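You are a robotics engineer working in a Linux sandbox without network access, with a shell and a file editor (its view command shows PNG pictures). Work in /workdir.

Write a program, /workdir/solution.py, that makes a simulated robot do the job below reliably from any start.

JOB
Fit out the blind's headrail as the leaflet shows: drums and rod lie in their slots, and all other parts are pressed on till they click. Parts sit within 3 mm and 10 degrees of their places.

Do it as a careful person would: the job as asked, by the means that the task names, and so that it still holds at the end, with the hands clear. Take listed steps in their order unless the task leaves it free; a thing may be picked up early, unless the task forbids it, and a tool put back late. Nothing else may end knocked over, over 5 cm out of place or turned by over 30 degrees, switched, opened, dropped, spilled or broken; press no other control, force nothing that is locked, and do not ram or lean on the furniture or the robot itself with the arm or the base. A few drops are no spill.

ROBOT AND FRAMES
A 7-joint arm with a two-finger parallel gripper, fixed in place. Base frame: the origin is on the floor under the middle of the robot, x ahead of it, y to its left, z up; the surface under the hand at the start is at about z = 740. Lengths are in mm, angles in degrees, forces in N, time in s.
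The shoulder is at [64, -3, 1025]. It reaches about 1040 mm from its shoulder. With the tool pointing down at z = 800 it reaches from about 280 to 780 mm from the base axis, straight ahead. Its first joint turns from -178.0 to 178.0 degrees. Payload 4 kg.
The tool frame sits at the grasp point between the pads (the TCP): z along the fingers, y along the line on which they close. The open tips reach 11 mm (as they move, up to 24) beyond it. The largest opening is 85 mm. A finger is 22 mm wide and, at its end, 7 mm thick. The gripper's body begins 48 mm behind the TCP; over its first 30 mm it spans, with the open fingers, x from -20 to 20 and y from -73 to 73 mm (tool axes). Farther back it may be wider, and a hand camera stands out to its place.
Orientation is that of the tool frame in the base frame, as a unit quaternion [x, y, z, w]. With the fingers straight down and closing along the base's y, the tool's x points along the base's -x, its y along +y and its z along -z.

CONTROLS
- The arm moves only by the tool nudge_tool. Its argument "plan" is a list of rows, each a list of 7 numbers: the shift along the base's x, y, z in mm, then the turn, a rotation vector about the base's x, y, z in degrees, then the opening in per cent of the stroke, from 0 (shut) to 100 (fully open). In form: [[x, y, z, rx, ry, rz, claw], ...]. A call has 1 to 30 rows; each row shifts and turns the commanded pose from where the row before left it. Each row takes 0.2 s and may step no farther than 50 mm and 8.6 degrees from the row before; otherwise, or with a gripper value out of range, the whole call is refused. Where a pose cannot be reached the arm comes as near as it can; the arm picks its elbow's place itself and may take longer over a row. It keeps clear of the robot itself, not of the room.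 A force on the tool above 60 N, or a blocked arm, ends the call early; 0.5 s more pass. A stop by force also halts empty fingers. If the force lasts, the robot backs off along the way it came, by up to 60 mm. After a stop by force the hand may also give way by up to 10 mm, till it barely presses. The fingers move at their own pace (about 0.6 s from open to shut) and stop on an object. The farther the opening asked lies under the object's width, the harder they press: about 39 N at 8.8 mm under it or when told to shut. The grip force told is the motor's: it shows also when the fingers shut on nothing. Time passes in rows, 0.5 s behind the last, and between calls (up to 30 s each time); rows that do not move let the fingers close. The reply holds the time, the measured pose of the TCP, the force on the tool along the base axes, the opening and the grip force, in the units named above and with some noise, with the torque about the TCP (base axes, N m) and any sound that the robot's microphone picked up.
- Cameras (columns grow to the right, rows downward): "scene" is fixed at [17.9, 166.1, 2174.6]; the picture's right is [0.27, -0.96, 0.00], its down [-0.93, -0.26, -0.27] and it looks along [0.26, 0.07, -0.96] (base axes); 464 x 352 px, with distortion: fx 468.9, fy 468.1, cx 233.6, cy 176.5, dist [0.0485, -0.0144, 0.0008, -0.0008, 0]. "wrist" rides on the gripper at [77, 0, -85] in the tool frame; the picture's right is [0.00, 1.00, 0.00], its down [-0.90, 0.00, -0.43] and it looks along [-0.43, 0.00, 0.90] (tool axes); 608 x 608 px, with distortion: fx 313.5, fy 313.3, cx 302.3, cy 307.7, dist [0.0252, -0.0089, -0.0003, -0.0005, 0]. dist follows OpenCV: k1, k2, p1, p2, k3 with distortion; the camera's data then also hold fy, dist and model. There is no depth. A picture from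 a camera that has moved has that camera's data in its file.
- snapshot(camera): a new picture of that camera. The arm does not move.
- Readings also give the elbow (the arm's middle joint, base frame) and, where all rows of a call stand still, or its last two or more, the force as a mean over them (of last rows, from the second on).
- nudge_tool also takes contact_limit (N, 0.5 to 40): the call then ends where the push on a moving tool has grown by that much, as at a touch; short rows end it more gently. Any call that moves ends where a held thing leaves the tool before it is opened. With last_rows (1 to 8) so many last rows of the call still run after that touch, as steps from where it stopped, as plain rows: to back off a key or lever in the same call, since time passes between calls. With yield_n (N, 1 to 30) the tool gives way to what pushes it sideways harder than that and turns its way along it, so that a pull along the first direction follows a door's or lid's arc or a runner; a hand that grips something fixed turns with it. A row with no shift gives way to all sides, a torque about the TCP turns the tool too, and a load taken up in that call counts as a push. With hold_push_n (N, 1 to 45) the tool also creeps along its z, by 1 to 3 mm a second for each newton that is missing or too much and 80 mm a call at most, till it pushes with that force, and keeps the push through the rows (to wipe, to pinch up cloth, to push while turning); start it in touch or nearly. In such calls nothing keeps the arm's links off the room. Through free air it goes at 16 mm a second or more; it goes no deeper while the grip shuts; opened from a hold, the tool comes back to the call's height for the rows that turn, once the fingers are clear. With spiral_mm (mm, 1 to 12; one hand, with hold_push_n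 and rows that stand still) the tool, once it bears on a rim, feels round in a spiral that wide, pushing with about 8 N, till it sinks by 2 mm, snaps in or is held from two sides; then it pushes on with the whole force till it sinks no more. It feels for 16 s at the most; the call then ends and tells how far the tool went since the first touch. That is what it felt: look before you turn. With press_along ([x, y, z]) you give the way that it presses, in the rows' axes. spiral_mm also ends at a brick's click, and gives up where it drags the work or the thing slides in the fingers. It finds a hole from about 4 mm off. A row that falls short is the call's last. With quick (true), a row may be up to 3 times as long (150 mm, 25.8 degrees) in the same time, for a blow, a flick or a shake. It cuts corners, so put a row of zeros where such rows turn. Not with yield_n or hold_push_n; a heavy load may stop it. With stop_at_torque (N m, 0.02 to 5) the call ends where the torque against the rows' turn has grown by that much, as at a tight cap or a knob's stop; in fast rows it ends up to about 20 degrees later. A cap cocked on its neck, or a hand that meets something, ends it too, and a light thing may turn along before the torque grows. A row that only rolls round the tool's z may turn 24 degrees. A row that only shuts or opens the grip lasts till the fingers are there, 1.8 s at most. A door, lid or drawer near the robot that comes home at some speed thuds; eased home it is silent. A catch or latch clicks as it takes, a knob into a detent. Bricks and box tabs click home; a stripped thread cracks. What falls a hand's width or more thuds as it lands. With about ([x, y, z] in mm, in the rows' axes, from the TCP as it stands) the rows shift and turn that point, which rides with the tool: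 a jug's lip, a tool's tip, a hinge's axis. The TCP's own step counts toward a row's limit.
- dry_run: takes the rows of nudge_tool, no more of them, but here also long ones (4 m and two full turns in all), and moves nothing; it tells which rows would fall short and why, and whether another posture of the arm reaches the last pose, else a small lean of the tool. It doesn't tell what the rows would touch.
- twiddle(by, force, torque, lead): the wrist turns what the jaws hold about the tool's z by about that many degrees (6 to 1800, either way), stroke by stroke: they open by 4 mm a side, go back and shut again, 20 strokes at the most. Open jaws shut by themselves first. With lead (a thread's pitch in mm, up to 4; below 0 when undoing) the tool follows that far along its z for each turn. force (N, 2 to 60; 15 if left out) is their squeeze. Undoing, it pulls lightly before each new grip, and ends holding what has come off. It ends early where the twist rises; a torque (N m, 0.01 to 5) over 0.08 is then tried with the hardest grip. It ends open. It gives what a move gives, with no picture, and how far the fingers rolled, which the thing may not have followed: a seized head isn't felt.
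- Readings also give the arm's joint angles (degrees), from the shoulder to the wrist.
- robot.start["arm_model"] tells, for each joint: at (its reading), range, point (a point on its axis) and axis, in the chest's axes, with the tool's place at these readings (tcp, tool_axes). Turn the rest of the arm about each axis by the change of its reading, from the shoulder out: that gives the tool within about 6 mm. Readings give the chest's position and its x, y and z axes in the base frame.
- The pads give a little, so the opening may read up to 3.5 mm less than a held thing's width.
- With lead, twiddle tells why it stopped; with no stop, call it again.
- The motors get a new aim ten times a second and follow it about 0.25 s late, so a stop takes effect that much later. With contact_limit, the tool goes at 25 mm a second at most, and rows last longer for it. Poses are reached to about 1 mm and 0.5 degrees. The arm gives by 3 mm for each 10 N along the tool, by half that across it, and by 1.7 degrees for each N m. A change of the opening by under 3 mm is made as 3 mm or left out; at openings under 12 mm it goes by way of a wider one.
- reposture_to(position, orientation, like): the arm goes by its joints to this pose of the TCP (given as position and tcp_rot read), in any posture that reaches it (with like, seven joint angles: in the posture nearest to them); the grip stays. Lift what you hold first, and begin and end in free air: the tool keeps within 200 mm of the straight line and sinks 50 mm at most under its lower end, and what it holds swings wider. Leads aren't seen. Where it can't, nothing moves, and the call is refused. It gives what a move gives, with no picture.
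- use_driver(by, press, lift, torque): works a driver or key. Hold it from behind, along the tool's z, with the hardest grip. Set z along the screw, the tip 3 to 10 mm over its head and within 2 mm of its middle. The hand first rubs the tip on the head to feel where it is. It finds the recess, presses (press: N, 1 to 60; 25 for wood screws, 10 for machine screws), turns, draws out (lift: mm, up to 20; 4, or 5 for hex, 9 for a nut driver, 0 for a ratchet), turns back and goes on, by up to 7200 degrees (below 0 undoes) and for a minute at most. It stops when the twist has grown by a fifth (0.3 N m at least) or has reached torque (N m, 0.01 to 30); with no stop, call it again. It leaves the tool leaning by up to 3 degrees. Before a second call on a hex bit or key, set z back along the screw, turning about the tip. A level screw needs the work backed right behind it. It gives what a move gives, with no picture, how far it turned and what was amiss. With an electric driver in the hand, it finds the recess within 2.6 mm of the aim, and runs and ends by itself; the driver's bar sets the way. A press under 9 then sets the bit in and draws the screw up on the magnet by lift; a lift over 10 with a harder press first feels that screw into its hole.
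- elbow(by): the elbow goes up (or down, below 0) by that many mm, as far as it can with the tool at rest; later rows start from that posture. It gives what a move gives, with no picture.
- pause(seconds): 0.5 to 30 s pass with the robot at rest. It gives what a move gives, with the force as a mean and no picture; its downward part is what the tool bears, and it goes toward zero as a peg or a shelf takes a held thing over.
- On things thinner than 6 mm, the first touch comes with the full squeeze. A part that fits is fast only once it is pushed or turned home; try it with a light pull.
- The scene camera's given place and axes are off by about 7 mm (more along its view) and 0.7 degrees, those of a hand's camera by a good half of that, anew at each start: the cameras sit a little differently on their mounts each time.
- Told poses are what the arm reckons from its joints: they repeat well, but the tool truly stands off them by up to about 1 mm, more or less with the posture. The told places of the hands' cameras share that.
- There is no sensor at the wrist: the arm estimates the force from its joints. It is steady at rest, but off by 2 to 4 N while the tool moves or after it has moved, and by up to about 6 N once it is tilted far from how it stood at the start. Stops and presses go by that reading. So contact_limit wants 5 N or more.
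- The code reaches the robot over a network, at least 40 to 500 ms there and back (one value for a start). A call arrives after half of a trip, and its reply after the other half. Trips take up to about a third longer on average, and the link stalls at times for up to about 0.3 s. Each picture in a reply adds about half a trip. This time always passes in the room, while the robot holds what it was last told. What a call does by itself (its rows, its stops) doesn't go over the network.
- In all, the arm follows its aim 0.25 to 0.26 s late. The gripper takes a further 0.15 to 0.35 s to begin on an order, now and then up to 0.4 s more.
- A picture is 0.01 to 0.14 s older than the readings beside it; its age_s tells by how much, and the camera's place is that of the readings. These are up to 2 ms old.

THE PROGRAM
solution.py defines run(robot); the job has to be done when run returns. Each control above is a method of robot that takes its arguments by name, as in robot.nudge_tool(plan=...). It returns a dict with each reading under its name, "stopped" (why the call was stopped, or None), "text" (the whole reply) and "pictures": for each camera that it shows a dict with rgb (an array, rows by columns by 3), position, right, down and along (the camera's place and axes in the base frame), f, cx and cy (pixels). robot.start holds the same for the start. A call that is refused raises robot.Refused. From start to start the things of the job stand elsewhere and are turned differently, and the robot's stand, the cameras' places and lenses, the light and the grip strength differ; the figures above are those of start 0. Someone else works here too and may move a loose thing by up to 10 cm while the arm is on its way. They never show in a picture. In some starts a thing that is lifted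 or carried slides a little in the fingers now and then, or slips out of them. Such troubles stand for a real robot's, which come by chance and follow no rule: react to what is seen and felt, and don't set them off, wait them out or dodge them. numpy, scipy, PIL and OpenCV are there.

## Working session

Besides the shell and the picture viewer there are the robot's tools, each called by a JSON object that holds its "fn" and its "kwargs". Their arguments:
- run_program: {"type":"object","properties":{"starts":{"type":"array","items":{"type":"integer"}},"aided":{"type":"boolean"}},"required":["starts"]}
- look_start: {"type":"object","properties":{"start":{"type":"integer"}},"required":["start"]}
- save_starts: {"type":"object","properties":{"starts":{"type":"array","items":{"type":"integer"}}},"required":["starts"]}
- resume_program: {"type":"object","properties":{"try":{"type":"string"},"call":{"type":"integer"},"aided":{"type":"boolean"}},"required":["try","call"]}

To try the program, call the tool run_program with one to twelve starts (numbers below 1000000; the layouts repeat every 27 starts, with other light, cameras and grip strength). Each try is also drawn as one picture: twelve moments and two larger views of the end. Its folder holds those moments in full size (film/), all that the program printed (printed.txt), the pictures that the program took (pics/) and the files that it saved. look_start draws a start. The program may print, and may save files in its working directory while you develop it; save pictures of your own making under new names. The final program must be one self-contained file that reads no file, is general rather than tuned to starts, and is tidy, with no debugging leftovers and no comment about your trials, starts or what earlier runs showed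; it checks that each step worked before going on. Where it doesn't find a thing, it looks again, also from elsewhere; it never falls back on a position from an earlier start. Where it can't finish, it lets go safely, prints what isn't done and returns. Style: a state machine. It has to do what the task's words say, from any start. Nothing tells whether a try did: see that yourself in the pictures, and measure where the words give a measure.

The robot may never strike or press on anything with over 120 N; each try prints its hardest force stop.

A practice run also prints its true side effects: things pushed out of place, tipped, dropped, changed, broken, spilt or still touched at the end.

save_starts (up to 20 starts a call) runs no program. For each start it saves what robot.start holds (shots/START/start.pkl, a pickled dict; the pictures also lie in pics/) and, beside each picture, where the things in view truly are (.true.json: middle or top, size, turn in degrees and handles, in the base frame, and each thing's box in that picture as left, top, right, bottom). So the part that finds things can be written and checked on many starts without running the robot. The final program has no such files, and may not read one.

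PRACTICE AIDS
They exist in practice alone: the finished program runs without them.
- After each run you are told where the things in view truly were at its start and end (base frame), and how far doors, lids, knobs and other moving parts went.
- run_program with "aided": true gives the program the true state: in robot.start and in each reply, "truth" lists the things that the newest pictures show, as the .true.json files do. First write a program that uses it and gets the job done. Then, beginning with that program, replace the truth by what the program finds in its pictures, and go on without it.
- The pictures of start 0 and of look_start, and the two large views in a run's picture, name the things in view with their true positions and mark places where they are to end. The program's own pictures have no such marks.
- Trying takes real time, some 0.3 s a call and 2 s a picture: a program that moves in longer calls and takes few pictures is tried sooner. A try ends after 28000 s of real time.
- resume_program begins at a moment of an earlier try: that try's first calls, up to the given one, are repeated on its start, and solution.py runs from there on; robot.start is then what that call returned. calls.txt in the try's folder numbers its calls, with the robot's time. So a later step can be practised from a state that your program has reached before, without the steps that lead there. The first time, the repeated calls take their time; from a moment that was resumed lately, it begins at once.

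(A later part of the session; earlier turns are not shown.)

```bash
cd /workdir; cat src/70_job.py; cat dev/harness.py dev/drops.py dev/build.py dev/lg.sh dev/tr.sh
```

```text
# ------------------------------------------------------------------------------ state machine

class State(enum.Enum):
    """Each state is a method of Job, which returns the next state or raises Trouble."""
    FIND_RAIL = 'find_rail'
    SURVEY = 'survey'
    CHOOSE = 'choose'
    SEARCH = 'search'
    EXAMINE = 'examine'
    APPROACH = 'approach'
    GRASP = 'grasp'
    CARRY = 'carry'
    SET_DOWN = 'set_down'
    DRAG = 'drag'
    LINE_UP = 'line_up'
    INSERT = 'insert'
    VERIFY = 'verify'
    RECOVER = 'recover'
    GIVE_UP = 'give_up'
    PARK = 'park'
    DONE = 'done'


class Job:
    TROUBLES_PER_SEAT = 14
    DITHER = ((0, 0), (-0.8, 0), (0.8, 0), (-1.6, 0), (0, 1), (0, -1), (1.6, 0),
              (-0.9, 1), (-0.9, -1), (-2.4, 0))      # along the tool's x and y

    def __init__(self, robot):
        self.arm, self.world = Arm(robot), World()
        self.pilot, self.planner = Pilot(self.arm, self.world), Planner(self.world, self.arm.kinematics)
        pictures = robot.start['pictures']
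        self.views = [View(pictures['scene']), View(pictures['wrist'], self.arm.mount, self.arm.opening)]
        self.kind = self.seat = self.part = self.plan = self.goal = self.width = self.offsets = None
        self.lost_at = None         # where a part slipped out, or was not found by the fingers
        self.held = None            # the pose in the tool's frame of the part in the hand
        self.sure = True            # whether that pose can be trusted
        self.troubles = collections.Counter()       # for each seat
        self.handlings = collections.Counter()      # how often a part was set down, for each seat
        self.bad_spots = []         # where parts lay that gave trouble
        self.empty_spots = []       # where the part in question was looked for in vain
        self.clicks = 0             # how many had been heard before the part went in

    def run(self):
        state = State.FIND_RAIL
        while state is not State.DONE:
            try:
                state = getattr(self, state.value)()
            except (Trouble, self.arm.robot.Refused, ValueError) as trouble:
                print(f'{self.kind.name if self.kind else "start"}: {trouble}')
                state = self.after_trouble_in(state)

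    def after_trouble_in(self, state):
        self.troubles[self.seat] += 1
        self.bad_spots += [self.part.middle] if self.part else []
        if state in (State.GIVE_UP, State.PARK):
            return State.PARK if state is State.GIVE_UP else State.DONE
        return State.RECOVER if self.tries < self.TROUBLES_PER_SEAT else State.GIVE_UP

    @property
    def tries(self):
        return self.troubles[self.seat]

    def troubles_with(self, part):
        return sum(norm(part.middle - spot) < 20 for spot in self.bad_spots)

    @property
    def load(self):
        """Points on the part in the hand."""
        return apply(self.held, self.kind.shape.skin(6)) if self.held is not None else Pilot.NOTHING

    @property
    def swaying_load(self):
        return np.vstack([apply(turn(Y * tilt), self.load) for tilt in (-8, 8)])

    # ---- getting to know the table

    def find_rail(self):
        world, (scene, first) = self.world, self.views[:2]
        locate_pads([first])
        world.rail = search_rail(self.views)
        if world.rail is None:
            heading = turn(Z * (0, 45, -45, 90, -90)[self.tries % 5])
            self.views += filter(None, [self.pilot.look_at(apply(heading, [550, 0, TABLE]), 550)])
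            raise Trouble('the rail is not in sight')
        view = self.pilot.look_at(apply(world.rail, [0, 60, 0]), 500, leans=(15, 0, 30))
        if view is None:
            raise Trouble('there is no view of the rail')
        yaws = [world.rail @ turn(Z * yaw) for yaw in span(-2.4, 2.4, 0.4)]
        rail = seek([first, view], RAIL, yaws, grid(span(-40, 40, 2.5), span(-40, 40, 2.5), [0]))
        world.rail, support = calibrate([first, view], rail)
        if support.mean() < 0.4:
            self.views.append(view)
            raise Trouble('what was taken for the rail is something else')
        leaflet = search_leaflet([scene, first, view], world.rail @ shift(0, 285, 0), 450, 165, 45, 10)
        world.leaflet = search_leaflet([view], leaflet, 30, 30, 5, 2)
        self.views = [view, first]
        return State.SURVEY

    def survey(self):
        world, views = self.world, []
        for x, y, side in ((-420, -150, 0), (-140, -150, 90), (140, -150, -90), (420, -150, 0),
                           (420, 150, 0), (140, 110, 0), (-140, 110, 0), (-420, 150, 0)):
            turns = sorted((0, 40, -40, 90, -90), key=lambda yaw: abs(yaw - side))
            views += filter(None, [self.pilot.look_at(apply(world.rail, [x, y, 0]), 330, turns=turns)])
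        world.rail, _ = calibrate(self.views + views, world.rail)
        world.learn_wood(self.views + views)
        world.locate_rod(self.views[:1] + views)
        for view in views:
            world.observe(view)
        return State.CHOOSE

    def choose(self):
        if not self.world.open_seats():
            return State.PARK
        (self.kind, self.seat), self.part = self.world.open_seats()[0], None
        parts = self.world.loose(self.kind)
        if not parts or self.world.missing(self.kind) and self.tries < 8:
            return State.SEARCH
        place = apply(self.world.rail, self.seat)
        self.part = min(parts, key=lambda part: (
            not self.world.on_rail(part.middle), self.troubles_with(part), part.match.edges < 0.55,
            part.kind.turns_left(part.up), norm(part.middle - place)))
        return State.APPROACH if self.part.examined else State.EXAMINE

    def search(self):
        """Look all over the table, and then into the rail, for missing parts of the kind that is next."""
        world, kind, side = self.world, self.kind, (0, 90, -90)[self.tries % 3]
        spots, distance = grid(span(-540, 540, 220), span(-200, 340, 180), [0]), 300
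        if kind is ROD:
            spots, distance = grid((0, -150, 150), (100, -100), [0]), 480
        spots = apply(world.rail, spots)
        while len(spots) and world.missing(kind):
            nearest = norm(spots - self.arm.pose[:3, 3], axis=1).argmin()
            turns = sorted((0, 40, -40, 90, -90), key=lambda yaw: abs(yaw - side))
            self.take_in(self.pilot.look_at(spots[nearest], distance, turns=turns))
            spots = np.delete(spots, nearest, axis=0)
        for x in (0,) if kind is ROD else (-200, 0, 200):
            if world.missing(kind):
                self.search_rail(apply(world.rail, [x, 0, 0]))
        if world.missing(kind):
            raise Trouble('one is not to be seen')
        return State.CHOOSE

    def take_in(self, view):
        if view and self.kind is ROD:
            self.world.locate_rod([view])
        elif view:
            self.world.observe(view)

    def search_rail(self, spot):
        if self.kind is ROD:
            self.world.locate_rod_in_rail(self.look_at_slots(), span(-20, 20, 4), 0.5 - 0.01 * self.tries)
        elif view := self.look_along_rail(np.r_[spot[:2], TABLE + RAIL_FLOOR], 240, (0, 15, -15)):
            self.world.suspect(view, self.kind, spot, self.empty_spots)

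    def look_at_slots(self):
        """Views of the places of the rod's ends, aslant across the rail so that its height shows."""
        ends = apply(self.world.rail @ shift(ROD.seats[0]), [-170 * X, 170 * X])
        views = [self.pilot.look_at(end, 200, leans=(40, 30, -25, 15), way=self.world.rail[:3, 1]) for end in ends]
        if None in views:
            raise Trouble('there is no view of its slots')
        return views

    def look_along_rail(self, target, distance, leans):
        """A view in which the rail's walls hide nothing between them, or None."""
        way = self.world.rail[:3, 0] * np.sign(self.world.rail[:3, 0] @ self.arm.pose[:3, 0])
        return self.pilot.look_at(target, distance, turns=(0, 180), leans=leans, way=way)

    def examine(self):
        """Take a close look at the chosen part from two sides, to tell how it lies."""
        world, part = self.world, self.part
        if part.kind is ROD:
            ends = apply(part.pose, [-190 * X, 190 * X])
            views = [self.pilot.look_at(part.middle, 420, leans=(35, 20)),
                     *(self.pilot.look_at(end, 210) for end in ends)]
            part = world.locate_rod([view for view in views if view])
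            if part is None or part.match.edges < 0.5:
                raise Trouble('it is not where it was seen')
            part.examined = True
            return State.CHOOSE
        turns, views = np.roll((0, 90, -90, 40, -40), -self.tries).tolist(), []
        for leans in ((-15, 0, -30, 15), (30, 45, 15, 0)):
            view = world.on_rail(part.middle) and self.look_along_rail(part.middle, 185, (leans[0] + 5 * (self.tries % 2),))
            views += filter(None, [view or self.pilot.look_at(part.middle, 185, turns=turns, leans=leans)])
        found = views and world.study(part, views)
        if not found:
            self.empty_spots.append(part.middle)
            for view in views:
                world.observe(view)
            raise Trouble('it does not lie where it was seen')
        if found.kind is BRACE:
            self.examine_chamfers(found, views)
        return State.CHOOSE

    def examine_chamfers(self, brace, views):
        face = brace.pose[:3, 0]
        views = [view for view in views if abs(unit(view.eye - brace.middle) @ face) > 0.55]
        if not views and abs(face[2]) < 0.9:
            way = unit(face * [1, 1, 0]) * np.sign(face @ brace.middle)
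            views += filter(None, [self.pilot.look_at(brace.middle, 185, turns=(0, 180), leans=(45, -45, -35), way=way)])
        if views:
            self.world.orient_brace(brace, views)

    # ---- taking a part

    def approach(self):
        """Choose a grip, go over the part, and see that it still lies as planned."""
        arm, world, part = self.arm, self.world, self.part
        failed = self.troubles_with(part) // 2
        for self.plan in itertools.islice(self.planner.plans(part, self.seat), failed, failed + 6):
            tool = part.pose @ self.plan.grip.tool
            arm.set_fingers(self.plan.grip.width + self.plan.room.slack)
            if self.pilot.travel(self.pilot.over(tool), self.plan.path):
                break
        else:
            return State.DRAG
        before = part.pose
        world.observe(arm.look())
        if part not in world.parts or norm(difference(before, part.pose) * [1, 1, 1, 0.5, 0.5, 0.5]) > 5:
            raise Trouble('it has moved')
        if not Site(world, part, part.pose).admits(self.plan.grip, replace(LEAST_ROOM, slack=self.plan.room.slack)):
            raise Trouble('something is in the way')
        return State.GRASP

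    def grasp(self):
        arm, part, grip = self.arm, self.part, self.plan.grip
        tool = part.pose @ grip.tool
        arm.align(tool)
        arm.move(self.pilot.over(tool, clearance=6, floor=TABLE), pace=12)
        arm.move(tool, pace=4, contact_limit=10)
        if norm(difference(arm.pose, tool)[:3]) > 2:
            part.examined = False
            raise Trouble('the fingers met something on their way down')
        arm.set_fingers(0)
        if not -3 < arm.opening - grip.width < 3 if grip.flat else arm.opening < 4:
            arm.set_fingers(grip.width + self.plan.room.slack)
            self.world.parts.remove(part)
            self.lost_at = part.middle
            raise Trouble('the fingers did not shut on it as planned')
        error = difference(np.eye(4), inv(arm.pose) @ tool)
        self.width, self.held = arm.opening, twist(error * [1, 0, 1, 0, 1, 0]) @ inv(grip.tool)
        self.sure, self.offsets = not part.rough, itertools.cycle(self.DITHER)
        self.world.parts.remove(part)
        arm.step(3, pace=1.5)
        arm.move(shift(self.planner.sidestep(part), 3) @ arm.aim, pace=2)
        self.pilot.rise(self.swaying_load)
        self.check_hold()
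        return State.CARRY

    def check_hold(self):
        if self.arm.stopped:
            self.arm.run([np.zeros(6)] * 4)
        if self.arm.opening < min(0.5 * self.width, 3.5):
            self.lost_at, self.held = apply(self.arm.pose @ self.held, self.kind.shape.centre), None
            raise Trouble('it slipped out of the fingers')

    def track(self):
        """See whether the part has slid in the fingers. Returns the view. Small changes are left
        out, since the part showed better on the table than it does between the pads."""
        self.check_hold()
        view = self.arm.look()
        evidence = self.world.evidence(view)
        seen = evidence.held_part(Part(self.kind, view.tool @ self.held), self.world.near(view.eye))
        middle = self.held @ shift(self.kind.shape.centre)
        change = difference(np.eye(4), inv(view.tool @ middle) @ seen.pose @ shift(self.kind.shape.centre))
        if self.kind is ROD:        # its ends are out of sight
            change *= [0, 1, 1, 0, 0, 1]
        if seen.match.edges > 0.45 and (norm(change[:3]) > 1.7 or norm(change[3:]) > 4):
            self.held = middle @ twist(change) @ shift(-self.kind.shape.centre)
        self.sure &= seen.match.edges > self.kind.least_edges - 0.03 * self.tries
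        return view

    def grip_as_it_is(self):
        return Grip(inv(self.held), self.width, 0, self.plan.grip.flat)

    def plan_holds(self):
        return (self.sure or not self.plan.seat) and self.planner.still_suits(self.plan, self.grip_as_it_is())

    def carry(self):
        """Take the part over its target. If the grip no longer suits that, choose another."""
        for attempt in range(4):
            tool = self.plan.target @ inv(self.held)
            arrived = self.pilot.travel(self.pilot.over(tool, self.swaying_load), [tool], self.swaying_load)
            self.check_hold()
            if not arrived:
                raise Trouble('the hand cannot get to where it is to go')
            view = self.track()
            self.world.observe(view, [(self.kind.shape, view.tool @ self.held)])
            if not self.plan_holds() and (self.plan.seat or attempt < 2):
                self.troubles[self.seat] += bool(self.plan.seat)
                self.plan_set_down()
            elif norm(difference(tool, self.plan.target @ inv(self.held))[3:]) < 15:
                return State.LINE_UP if self.plan.seat else State.SET_DOWN
        raise Trouble('it keeps moving in the fingers')

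    def plan_set_down(self):
        self.plan = self.planner.set_down(Part(self.kind, self.arm.pose @ self.held), self.grip_as_it_is())

    def let_go(self, slack):
        """Open the fingers and go up. The part stays where it is."""
        self.check_hold()
        self.part = Part(self.kind, self.arm.pose @ self.held, self.part.match)
        self.world.parts.append(self.part)
        self.held = None
        self.arm.set_fingers(self.width + slack)
        self.arm.step(10, pace=4)
        self.pilot.rise()

    def set_down(self):
        arm, target = self.arm, self.plan.target
        tool = target @ inv(self.held)
        arm.align(tool)
        if arm.move(raised(tool, 6), pace=5, contact_limit=9):
            arm.move(raised(tool, -1.5), pace=1.5, contact_limit=6)
        self.check_hold()
        if arm.pose[2, 3] - tool[2, 3] > (15 if self.sure else 45):
            raise Trouble('it touched down too early')
        self.let_go(ROOMS[0].slack)
        place = shift(self.part.middle - apply(target, self.kind.shape.centre)) @ target
        self.part.pose = target if self.kind is ROD else self.kind.grounded(place)
        self.world.observe(arm.look())
        self.handlings[self.seat] += 1
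        if self.handlings[self.seat] > 5:
            raise Trouble('it has been set down again and again')
        return State.CHOOSE

    def drag(self):
        """Draw a part that the fingers cannot get round into the open, with their tips on its top."""
        arm, part = self.arm, self.part
        arm.set_fingers(0)
        for tool, way in itertools.islice(self.planner.drags(part), 4):
            if self.pilot.travel(self.pilot.over(tool), [tool, shift(way) @ tool]):
                if arm.move(raised(tool, 8), pace=8, contact_limit=9):
                    arm.move(raised(tool, -4), pace=1.5, contact_limit=6)
                    arm.step(-1.5)
                    arm.move(shift(way) @ arm.aim, pace=4, contact_limit=20)
                    part.pose = shift(way) @ part.pose
                break
        part.examined = False
        raise Trouble('the hand cannot get round it')

    # ---- fitting it

    def rail_as_seen(self, view, held=()):
        """The rail's pose, fitted to its nearest edges, which makes up for the arm's small errors."""
        others = [*self.world.bodies()[3:], *held]
        return fit([view], RAIL, self.world.rail, (1, 1, 0.5, 0.05, 0.05, 0.1), self.world.rail, others,
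                   (4, 3, 2, 1.5), 260)[0]

    def line_up(self):
        """Bring the part just over its seat, by sight."""
        arm, world = self.arm, self.world
        seat = inv(world.rail) @ self.plan.target
        self.goal = self.plan.target @ inv(self.held)
        for _ in range(3):
            arm.align(self.goal)
            arm.move(self.pilot.over(self.goal, self.load, 7, TABLE), pace=5, rest=1, contact_limit=10)
            view = self.track()
            if not self.plan_holds():
                raise Trouble('it has moved in the fingers')
            self.goal = self.rail_as_seen(view, [(self.kind.shape, view.tool @ self.held)]) @ seat @ inv(self.held)
            if norm(difference(arm.pose, self.goal)[[0, 1, 3, 4, 5]]) < 1.5:
                break
        return State.INSERT

    def insert(self):
        """Lower the part into its seat. Where it catches, try a little aside."""
        arm, axes = self.arm, frame(np.zeros(3), Z, self.goal[:3, 0])[:3, :2]
        self.clicks, idle, held = arm.clicks, arm.force[2], self.held
        for offset in itertools.islice(self.offsets, len(self.DITHER)):
            goal = shift(axes @ offset) @ self.goal
            arm.align(goal)
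            if self.lower(goal):
                if self.kind.pressed:
                    self.press(idle)
                self.let_go(RAIL_ROOMS[0].slack)
                return State.VERIFY
            arm.step(5, pace=2.5)
            self.track()
            if self.held is not held:
                raise Trouble('it has moved in the fingers')
        self.sure &= self.kind is not ROD       # it may have slid along itself
        raise Trouble('it does not go in')

    def lower(self, goal):
        """Go down until the part touches something. Tells whether it is as good as home."""
        arm = self.arm
        if arm.aim[2, 3] < goal[2, 3] + 16 or arm.move(raised(goal, 14), pace=3, contact_limit=8):
            arm.move(raised(goal, -1), pace=1.5, contact_limit=7)
        self.check_hold()
        return arm.pose[2, 3] - goal[2, 3] < (4.5 if self.kind.pressed else 3.5)

    def press(self, idle):
        """Press down bit by bit until it clicks, then ease off. With no click, try it by a light pull."""
        arm, top, pushed = self.arm, self.arm.pose[2, 3], 0
        while arm.clicks == self.clicks and arm.force[2] - idle < 30 and pushed < 20 and not (pushed and arm.stopped):
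            arm.run([[0, 0, -1, 0, 0, 0]] * 2 + [np.zeros(6)] * 2)
            pushed += 2
        if pushed:
            arm.run([[0, 0, (pushed - top + arm.pose[2, 3]) / 2, 0, 0, 0]] * 2 + [np.zeros(6)] * 2)
        bottom = arm.pose[2, 3]
        if arm.clicks == self.clicks and (arm.step(8, pace=1.5, contact_limit=8) or arm.pose[2, 3] > bottom + 1.5):
            self.sure = False
            raise Trouble('it does not click')

    def verify(self):
        """See that the part lies in its seat. A click vouches for one that is hard to see."""
        part, target = self.part, self.plan.target
        if part.kind is ROD:
            self.world.locate_rod_in_rail(self.look_at_slots())
        elif self.lies_at(part, target, self.arm.look()) or self.arm.clicks > self.clicks:
            part.pose, part.seat, self.empty_spots = target, self.seat, []
        if (self.kind, self.seat) in self.world.open_seats():
            raise Trouble('it does not lie in its seat')
        return State.CHOOSE

    def lies_at(self, part, target, view):
        shape, world = part.kind.shape, self.world
        expected = self.rail_as_seen(view) @ inv(world.rail) @ target
        seen, support = fit([view], shape, expected, (1.5, 1.5, 1.5, 3, 3, 3), target, world.near(part.middle, part), (4, 3, 2, 1.5))
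        off = norm(apply(seen, shape.corners) - apply(expected, shape.corners), axis=1).max()
        return off < 4.5 and support.sum() > 0.45 * len(support) + 5

    # ---- when something has gone wrong, and at the end

    def recover(self):
        if self.world.leaflet is None:
            return State.FIND_RAIL
        if self.held is not None:
            self.check_hold()
        self.pilot.rise(self.swaying_load)
        if self.held is not None:
            self.track()
            if self.tries % 3 == 0 or not self.plan.seat or not self.sure:
                self.plan_set_down()
            return State.CARRY
        if self.lost_at is not None:
            spot, self.lost_at, known = self.lost_at, None, self.world.loose(self.kind)
            self.take_in(self.pilot.look_at(np.r_[spot[:2], TABLE], 480 if self.kind is ROD else 280))
            if self.world.on_rail(spot) and set(self.world.loose(self.kind)) <= set(known):
                self.search_rail(spot)
        return State.CHOOSE

    def give_up(self):
        """Leave what the hand holds on the table, or else on whatever is under it."""
        print('Not done:', ', '.join(kind.name for kind, _ in self.world.open_seats()))
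        if self.held is not None:
            try:
                self.pilot.rise(self.swaying_load)
                self.plan_set_down()
                self.carry()
                self.set_down()
            except Trouble:
                if self.held is not None:
                    self.arm.step(TABLE - apply(self.arm.aim, self.load)[:, 2].min(), pace=5, contact_limit=8)
                    self.arm.set_fingers(self.width + RAIL_ROOMS[0].slack)
        return State.PARK

    def park(self):
        self.pilot.rise()
        self.arm.step(60)
        return State.DONE


def run(robot):
    Job(robot).run()


# ---- development harness
import pickle, time, builtins
np.set_printoptions(precision=2, suppress=True, linewidth=200)
_log = open('log.txt', 'w'); _rec = []; _job = [None]; _t = [0]
def print(*a):
    _log.write(' '.join(map(str, a)) + '\n'); _log.flush()
def _f(v): return '[' + ' '.join('%.1f' % x for x in v) + ']'
class _Robot:
    def __init__(s, r): s.r, s.start, s.Refused, s.n, s.pics = r, r.start, r.Refused, 0, 0
    def call(s, name, k):
        s.n += 1
        try: r = getattr(s.r, name)(**k)
        except s.Refused as e: print('    REFUSED', name, e, _f(k.get('position', [])), _f(k.get('like', [])), 'from', _f(_job[0].arm.joints)); raise
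        _t[0] = r.get('t', _t[0])
        if name == 'snapshot':
            j = _job[0]; w = j.world
            _rec.append(dict(pic=r['pictures'][k['camera']], truth=r.get('truth'), opening=j.arm.opening, mount=j.arm.mount.pose.copy(), state=j._state, rail=w.rail, leaflet=w.leaflet, wood=w.wood,
                             parts=[(p.kind.name, p.pose, p.seat) for p in w.parts], held=j.held, kind=j.kind and j.kind.name, seat=j.seat, n=s.n))
            print('    pic', len(_rec) - 1)
        else:
            what = _f(np.sum(k['plan'], 0)[:6]) + ' c%.0f' % k['plan'][-1][6] if name == 'nudge_tool' else name[:4]
            heard = [l for l in r['text'].split('\n') if 'heard' in l]
            print('    %d %s -> %s F%s o%.1f' % (s.n, what, _f(r['position']), _f(r.get('mean force', r['force'])), r['opening']), (r['stopped'] or '')[:90], *heard)
        return r
    def __getattr__(s, name): return lambda **k: s.call(name, k)
def _wrap(name):
    f = getattr(Job, name)
    def g(self):
        self._state = name; t = time.process_time()
        print(name.upper(), 't=%.0f' % _t[0], self.kind.name if self.kind else '', self.seat or '')
        r = f(self)
        if name == 'approach':
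            p = self.plan; T = self.part.pose @ p.grip.tool
            print('  plan', 'seat' if p.seat else 'table', 'axis', _f(p.grip.tool[:3, 1]), 'lean %.0f>%.0f' % (angle_between(T[:3, 2], -Z), angle_between((p.target @ p.grip.tool)[:3, 2], -Z)), 'tip', _f(apply(p.grip.tool, [0, 0, tip_depth(p.grip.width)])), 'w%.1f' % p.grip.width, 'slack', p.room.slack, 'flat' if p.grip.flat else 'PINCH', 'edges %.2f' % self.part.match.edges, 'path', len(p.path))
        if time.process_time() - t > 5: print('  cpu %.0f' % (time.process_time() - t))
        return r
    setattr(Job, name, g)
for _s in State:
    if hasattr(Job, _s.value): _wrap(_s.value)
_hp = Evidence.held_part
def _tr(self, part, *a, **k):
    p = _hp(self, part, *a, **k); T = inv(self.view.tool)
    print('  track', _f(difference(T @ part.pose, T @ p.pose)), 'edges %.2f colour %.2f' % (p.match.edges, p.match.colour)); return p
Evidence.held_part = _tr
_ras = Job.rail_as_seen
def _rs(self, *a, **k):
    r = _ras(self, *a, **k); S = shift(self.seat)
    print('  rail', _f(difference(S, inv(self.world.rail) @ r @ S))); return r
Job.rail_as_seen = _rs
_fit = fit
def fit(views, shape, pose, spread, *a, **k):
    r = _fit(views, shape, pose, spread, *a, **k)
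    if _job[0]._state in ('verify', 'inspect') and shape is not RAIL: print('  verify', _f(difference(pose, r[0])), 'support %.2f' % r[1].mean(), len(r[1]))
    return r
def run(robot):
    import traceback
    job = _job[0] = Job(_Robot(robot)); job._state = ''
    try: job.run()
    except Exception: print(traceback.format_exc()); builtins.print(traceback.format_exc()[-600:])
    finally:
        for r in _rec: r['pic'] = dict(r['pic'], rgb=cv2.imencode('.png', np.asarray(r['pic']['rgb'], np.uint8))[1])
        pickle.dump(dict(rec=_rec, told=job.arm.mount.told, start={k: v for k, v in robot.start.items() if k != 'pictures'}), open('rec.pkl', 'wb'))
        builtins.print('left', len(job.world.open_seats()), 'troubles', sum(job.troubles.values()), 'cpu %.0f' % time.process_time())
_study = World.study
def _st(self, part, views):
    ok = _study(self, part, views); p = ok
    print("  study", bool(ok), *([p.kind.name, 'rough' * p.rough, 'at', _f(apply(inv(self.rail), p.middle)), 'up', _f(p.up), 'was', _f(part.up), 'moved %.1f' % norm(p.middle - part.middle), 'edges %.2f colour %.2f' % (p.match.edges, p.match.colour)] if ok else []))
    return ok
World.study = _st
_park = Job.park
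def _pk(self):
    for x in (-200, 0, 200): self.pilot.look_at(apply(self.world.rail, [x, 0, 40]), 200)
    return _park(self)
Job.park = _pk
_ch = chamfers
def chamfers(*a):
    c = _ch(*a); print('  chamfers', _f(c)); return c
# ---- practice: let go of parts over the rail, to try the recovery
_dropped = set(); _lu = Job.line_up
def _drop(self):
    key = self.kind.name, self.seat
    rng = np.random.default_rng([int(abs(self.world.rail[0, 3]) * 0.2), len(self.world.open_seats())])
    if key not in _dropped and rng.random() < 0.5:
        _dropped.add(key)
        off = self.world.rail[:3, :2] @ (rng.uniform(-1, 1, 2) * [30, 12] * (rng.random() < 0.5))
        print('DROP', key, _f(off))
        self.arm.move(shift(off) @ self.arm.aim)
        self.arm.set_fingers(self.width + 5); self.arm.run([np.zeros(6)] * 3); self.arm.set_fingers(0); self.check_hold()
    return _lu(self)
Job.line_up = _drop
import glob,sys
extra=sys.argv[1:]
txt=''.join(open(f).read() for f in sorted(glob.glob('/workdir/src/[0-9]*.py')))
open('/workdir/dev/sol.py','w').write(txt.rstrip()+'\n')
open('/workdir/solution.py','w').write((txt+''.join('\n'+open(f).read() for f in extra)).rstrip()+'\n')
#!/bin/bash
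# brief log: no call lines except stops / sounds
f=$(ls -d /workdir/runs/$1*/log.txt | head -1)
awk '/^    [0-9]+ /{ if ($0 ~ /heard|stopped|left/ && $0 !~ /changed by as much/) print; next } /^    pic/{printf "[p%s]", $2; next} /^CHOOSE|cpu/{next} {print}' $f | cut -c1-${2:-170}
#!/bin/bash
# troubles only, with line numbers
for f in /workdir/runs/$1*/log.txt; do echo "== $f" | sed 's/.workdir.runs.//'; awk '/^    pic/{p=$2} /^[A-Z_]+ t=/{s=$1" "$2} /^[a-z]+( [a-z]+)?: |^Not done|Error/{k=$0; if (k==last) n++; else { if (n) print "   (x" n+1 ")"; n=0; print NR, "p" p, s, substr($0,1,110)}; last=k} END{if (n) print "   (x" n+1 ")"}' $f; done
```

```bash
cd /workdir/dev; cat ed.py rec.py show.py t33.py; ls ../runs | tail -30; du -sh ../runs; df -h /workdir | tail -1
```

```text
def sub(f,a,b):
    s=open(f).read(); assert s.count(a)==1,(f,a,s.count(a)); open(f,'w').write(s.replace(a,b))
def between(f,a,b,new):
    s=open(f).read(); assert s.count(a)==1,(f,a,s.count(a)); i=s.index(a); j=s.index(b,i); open(f,'w').write(s[:i]+new+s[j:])
H,SH,V,SC,P,HE,W,A,T,L,J=['/workdir/src/%s.py'%n for n in '00_head 10_shapes 20_view 30_scene 40_parts 45_heights 47_world 50_arm 55_pilot 60_planner 70_job'.split()]
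from util import *
KINDS={k.name:k for k in ORDER}
def load(d):
    d=d if '/' in d else sorted(glob.glob(f'/workdir/runs/{d}*'))[0]
    return pickle.load(open(d+'/rec.pkl','rb'))
def at(R,i):
    r=R['rec'][i];m=Mount.__new__(Mount);m.told=R['told'];m.pose=r['mount']
    v=View(dict(r['pic'],rgb=cv2.imdecode(r['pic']['rgb'],1)),m,r['opening']);w=World();w.rail,w.leaflet,w.wood=r['rail'],r['leaflet'],r['wood']
    w.parts=[Part(KINDS[n],p,Match(0,1,1),.5,True,False,s) for n,p,s in r["parts"]];w.footings=[p[:3,3] for q in R["rec"][:i+1] for n,p,s in q["parts"] if not s];return r,v,w
def crop(im,u,h,k=1): 
    c=cv2.getRectSubPix(np.ascontiguousarray(im),(2*h,2*h),tuple(map(float,u)));return cv2.resize(c,None,fx=k,fy=k,interpolation=cv2.INTER_CUBIC) if k!=1 else c
# show.py run pic [pic...] : whole pictures with the model's bodies drawn in
from rec import *
R=load(sys.argv[1]);ims=[]
for i in map(int,sys.argv[2:]):
    r,v,w=at(R,i)
    b=[p.body for p in w.parts]
    im=overlay(v,b,others=w.bodies(),gamma=.8)
    if r['held'] is not None: im=overlay(v,[(KINDS[r['kind']].shape,v.tool@r['held'])],col=(255,0,255),img=im)
    ims.append(label(im,f"{i} {r['state']} {r['kind']}"))
sheet(ims,min(len(ims),3))
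# t33.py run:pic ... crops round the held part (raw and with overlay after tracking)
from rec import *
ims=[]
for a in sys.argv[1:]:
    run,i=a.split(':');i=int(i);R=load(run);r,v,w=at(R,i)
    if r['held'] is None:
        k=KINDS[r['kind']];p=min([q for q in w.parts if q.kind is k],key=lambda q:norm(v.project(q.middle)-[304,260]));T=p.pose
    else: k=KINDS[r['kind']];T=v.tool@r['held']
    u=v.project(apply(T,k.shape.centre));o=overlay(v,[(k.shape,T)],k=3,gamma=.8)
    raw=cv2.resize((255*(v.rgb[:,:,::-1]/255)**.8).astype(np.uint8),None,fx=3,fy=3,interpolation=cv2.INTER_CUBIC)
    ims.append(np.vstack([label(crop(raw,u*3,200),a+' '+r['state']),crop(o,u*3,200)]))
sheet(ims,min(len(ims),4))
021_start118
021_start119
021_start120
021_start121
022_start122
022_start123
022_start124
022_start125
022_start126
022_start127
022_start128
022_start129
023_start114
023_start130
023_start131
023_start132
023_start133
023_start134
024_start135
024_start136
024_start137
024_start138
024_start139
024_start140
024_start142
024_start143
024_start144
024_start155
024_start158
024_start160
8.6G	../runs
/dev/vda        252G   11G   71G  13% /
```

```bash
cd /workdir/runs; for f in 02[2-4]*/log.txt; do awk -v F=$f '/^[A-Z_]+ t=/{s=$1; k=$3" "$4} /^    pic/{p=$2} /^  track/{ if (k=="ladder drum") print F, "p" p, s, $0}' $f; done | sed 's/.log.txt//' | awk '{gsub(/[\[\]]/,""); d=sqrt($5*$5+$6*$6+$7*$7); r=sqrt($8*$8+$9*$9+$10*$10); if (d>1.7||r>4) print $0, "  <<"; else n++} END{print n, "quiet"}'
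```

```text
022_start123 p52 CARRY   track -1.8 0.1 -1.0 -0.0 -4.4 -0.2 edges 0.52 colour 0.85   <<
022_start123 p58 CARRY   track 1.0 -0.0 -2.0 0.1 0.4 -0.1 edges 0.54 colour 0.85   <<
022_start125 p79 CARRY   track -0.5 -0.0 -1.4 0.0 -4.7 -0.0 edges 0.53 colour 0.85   <<
022_start125 p85 CARRY   track 5.4 0.0 -0.9 -0.0 23.3 -0.0 edges 0.53 colour 0.85   <<
022_start125 p86 CARRY   track 2.9 -0.0 -2.7 -0.0 19.4 0.0 edges 0.67 colour 0.84   <<
022_start125 p87 CARRY   track 1.6 -0.1 -0.8 0.1 4.7 -0.1 edges 0.66 colour 0.84   <<
022_start125 p92 CARRY   track 1.8 0.2 -3.0 0.0 1.7 -0.1 edges 0.52 colour 0.86   <<
022_start125 p98 CARRY   track 5.8 0.1 -1.3 -0.0 23.6 -0.0 edges 0.56 colour 0.85   <<
022_start125 p99 CARRY   track -6.5 -0.1 0.7 0.0 -25.3 -0.1 edges 0.68 colour 0.84   <<
022_start125 p105 CARRY   track 0.7 0.1 -2.1 0.0 1.2 -0.1 edges 0.51 colour 0.87   <<
022_start126 p66 LINE_UP   track -1.7 -0.1 -0.1 -0.2 -1.7 0.3 edges 0.57 colour 0.88   <<
022_start127 p55 CARRY   track -0.9 0.0 -0.9 -0.1 -4.4 0.0 edges 0.51 colour 0.84   <<
022_start127 p62 LINE_UP   track -0.6 -0.1 -1.0 -0.1 -4.7 0.1 edges 0.52 colour 0.85   <<
022_start127 p69 LINE_UP   track 0.9 -0.2 -1.6 0.0 1.4 0.1 edges 0.51 colour 0.83   <<
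022_start128 p64 CARRY   track 5.7 -0.1 -0.7 0.2 23.3 -0.1 edges 0.51 colour 0.84   <<
022_start128 p65 CARRY   track 5.3 0.0 -2.6 -0.1 21.0 0.0 edges 0.59 colour 0.82   <<
022_start128 p71 CARRY   track 0.5 -0.1 -1.9 0.1 0.5 -0.1 edges 0.53 colour 0.84   <<
022_start128 p78 LINE_UP   track -1.3 -0.2 -1.1 0.2 -6.1 -0.0 edges 0.48 colour 0.82   <<
022_start129 p52 CARRY   track 5.0 -0.0 -0.3 0.0 23.5 -0.0 edges 0.54 colour 0.86   <<
022_start129 p53 CARRY   track 3.8 0.0 -3.6 -0.0 19.7 -0.0 edges 0.60 colour 0.84   <<
022_start129 p64 CARRY   track -2.6 -0.1 0.8 0.0 -7.3 0.1 edges 0.52 colour 0.87   <<
022_start129 p72 LINE_UP   track -1.9 0.0 0.8 0.1 -2.4 -0.1 edges 0.53 colour 0.86   <<
022_start129 p77 CARRY   track 5.4 0.0 -0.6 0.1 23.7 -0.1 edges 0.54 colour 0.83   <<
022_start129 p78 CARRY   track 3.5 -0.0 -2.4 0.1 22.1 -0.1 edges 0.69 colour 0.85   <<
022_start129 p85 LINE_UP   track 0.7 0.1 -1.7 -0.1 1.4 -0.0 edges 0.57 colour 0.86   <<
023_start114 p61 CARRY   track -1.2 -0.2 -0.1 -0.1 -5.2 0.3 edges 0.55 colour 0.87   <<
023_start114 p67 CARRY   track -2.3 0.1 -0.0 0.3 -5.3 -0.4 edges 0.53 colour 0.86   <<
023_start130 p68 LINE_UP   track 1.0 -0.2 -1.6 0.0 -0.1 -0.1 edges 0.65 colour 0.82   <<
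023_start130 p74 CARRY   track -2.2 -0.2 -1.1 -0.1 -6.0 0.3 edges 0.52 colour 0.86   <<
023_start132 p68 CARRY   track -0.3 0.1 1.2 -0.0 -4.4 -0.1 edges 0.49 colour 0.86   <<
024_start135 p64 CARRY   track -0.4 -0.1 2.4 0.5 1.0 -0.2 edges 0.77 colour 0.85   <<
024_start135 p81 LINE_UP   track 0.6 0.1 -1.7 0.3 0.7 -0.3 edges 0.56 colour 0.84   <<
024_start136 p58 LINE_UP   track 1.3 -0.2 -0.8 0.1 4.1 0.1 edges 0.55 colour 0.83   <<
024_start136 p59 LINE_UP   track -1.7 -0.1 0.8 0.2 -4.3 0.1 edges 0.57 colour 0.85   <<
024_start136 p60 LINE_UP   track 1.5 -0.2 -0.6 0.2 4.2 0.1 edges 0.57 colour 0.83   <<
024_start137 p58 CARRY   track 1.3 -0.1 -0.4 0.1 6.7 0.0 edges 0.58 colour 0.84   <<
024_start138 p86 LINE_UP   track 1.3 0.0 -1.8 0.0 1.7 -0.1 edges 0.58 colour 0.85   <<
024_start140 p89 CARRY   track -2.5 -0.2 0.6 0.1 -7.7 0.1 edges 0.51 colour 0.88   <<
024_start140 p95 CARRY   track -1.7 -0.2 0.0 0.1 -5.1 -0.1 edges 0.51 colour 0.87   <<
024_start142 p65 LINE_UP   track 0.3 0.0 -1.9 0.4 0.7 -0.4 edges 0.57 colour 0.84   <<
024_start142 p72 LINE_UP   track 0.7 -0.1 -2.3 -0.0 1.1 0.1 edges 0.55 colour 0.86   <<
024_start142 p81 LINE_UP   track -2.9 -0.1 -0.2 0.1 -5.2 -0.0 edges 0.51 colour 0.85   <<
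024_start142 p83 INSERT   track 2.9 -0.1 -2.2 -0.1 6.0 0.1 edges 0.61 colour 0.83   <<
024_start142 p85 CARRY   track -0.4 0.1 2.4 0.1 2.7 0.1 edges 0.50 colour 0.87   <<
024_start143 p53 LINE_UP   track -1.7 -0.1 0.4 -0.1 -5.4 0.0 edges 0.51 colour 0.86   <<
024_start143 p59 CARRY   track -2.2 -0.1 0.3 0.0 -4.5 -0.1 edges 0.51 colour 0.86   <<
024_start144 p63 CARRY   track -0.8 -0.2 -0.9 -0.2 -4.5 0.4 edges 0.49 colour 0.86   <<
024_start144 p74 LINE_UP   track 0.0 0.1 -2.2 0.1 0.4 -0.2 edges 0.49 colour 0.85   <<
024_start144 p75 INSERT   track -0.4 -0.0 2.1 -0.0 2.6 -0.2 edges 0.49 colour 0.85   <<
024_start144 p76 RECOVER   track 0.8 0.2 -2.6 -0.1 -2.5 -0.1 edges 0.53 colour 0.84   <<
024_start144 p84 CARRY   track -1.3 -0.0 -1.0 0.1 -4.5 -0.1 edges 0.50 colour 0.85   <<
024_start155 p64 CARRY   track -1.2 0.2 -0.8 0.1 -6.6 -0.3 edges 0.54 colour 0.86   <<
024_start155 p70 CARRY   track -2.8 0.1 -1.5 0.1 -10.5 -0.1 edges 0.58 colour 0.85   <<
024_start155 p71 LINE_UP   track 2.8 0.1 0.0 -0.1 9.4 -0.1 edges 0.64 colour 0.84   <<
024_start158 p57 CARRY   track 0.6 -0.1 1.9 0.1 -1.9 0.2 edges 0.68 colour 0.78   <<
024_start160 p63 INSERT   track 2.4 -0.4 -3.1 -0.0 -0.3 0.2 edges 0.63 colour 0.81   <<
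024_start160 p72 INSERT   track -3.5 0.3 2.3 0.0 -4.4 0.1 edges 0.64 colour 0.82   <<
024_start160 p92 LINE_UP   track -1.7 -0.2 0.1 0.2 -5.1 0.1 edges 0.55 colour 0.86   <<
160 quiet
```

```bash
cd /workdir/dev; export OMP_NUM_THREADS=1; python3 t33.py 024_start142:81 024_start155:70 024_start144:74 024_start136:58
```

```text
Traceback (most recent call last):
  File "/workdir/dev/t33.py", line 5, in <module>
    run,i=a.split(':');i=int(i);R=load(run);r,v,w=at(R,i)
                                  ~~~~^^^^^
  File "/workdir/dev/rec.py", line 5, in load
    return pickle.load(open(d+'/rec.pkl','rb'))
                       ~~~~^^^^^^^^^^^^^^^^^^^
FileNotFoundError: [Errno 2] No such file or directory: '/workdir/runs/024_start155/rec.pkl'
```

View /workdir/tmp/a.png

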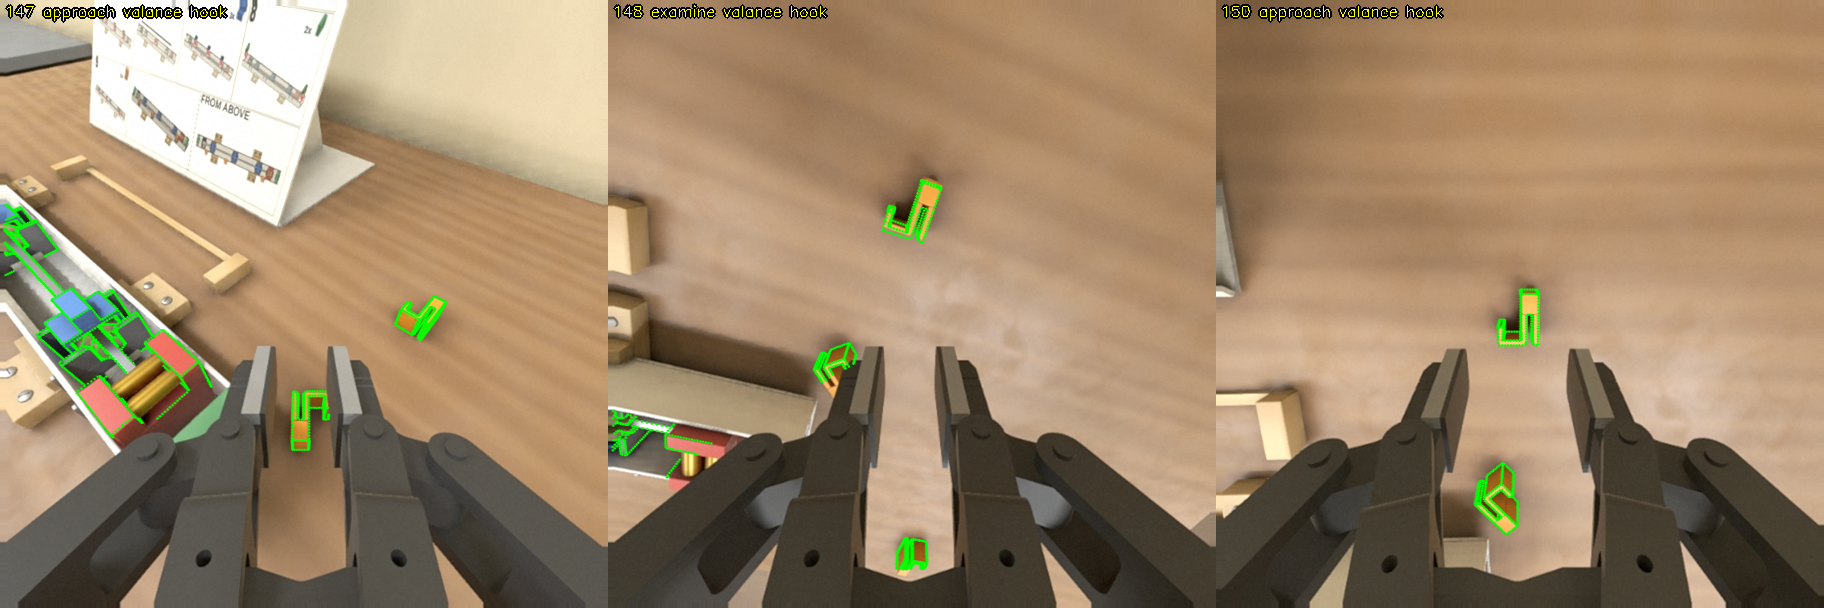

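```bash
cd /workdir/dev; export OMP_NUM_THREADS=1; python3 t33.py 024_start142:81 024_start142:72 024_start144:74 024_start137:58 && echo ok
```

```text
ok
```

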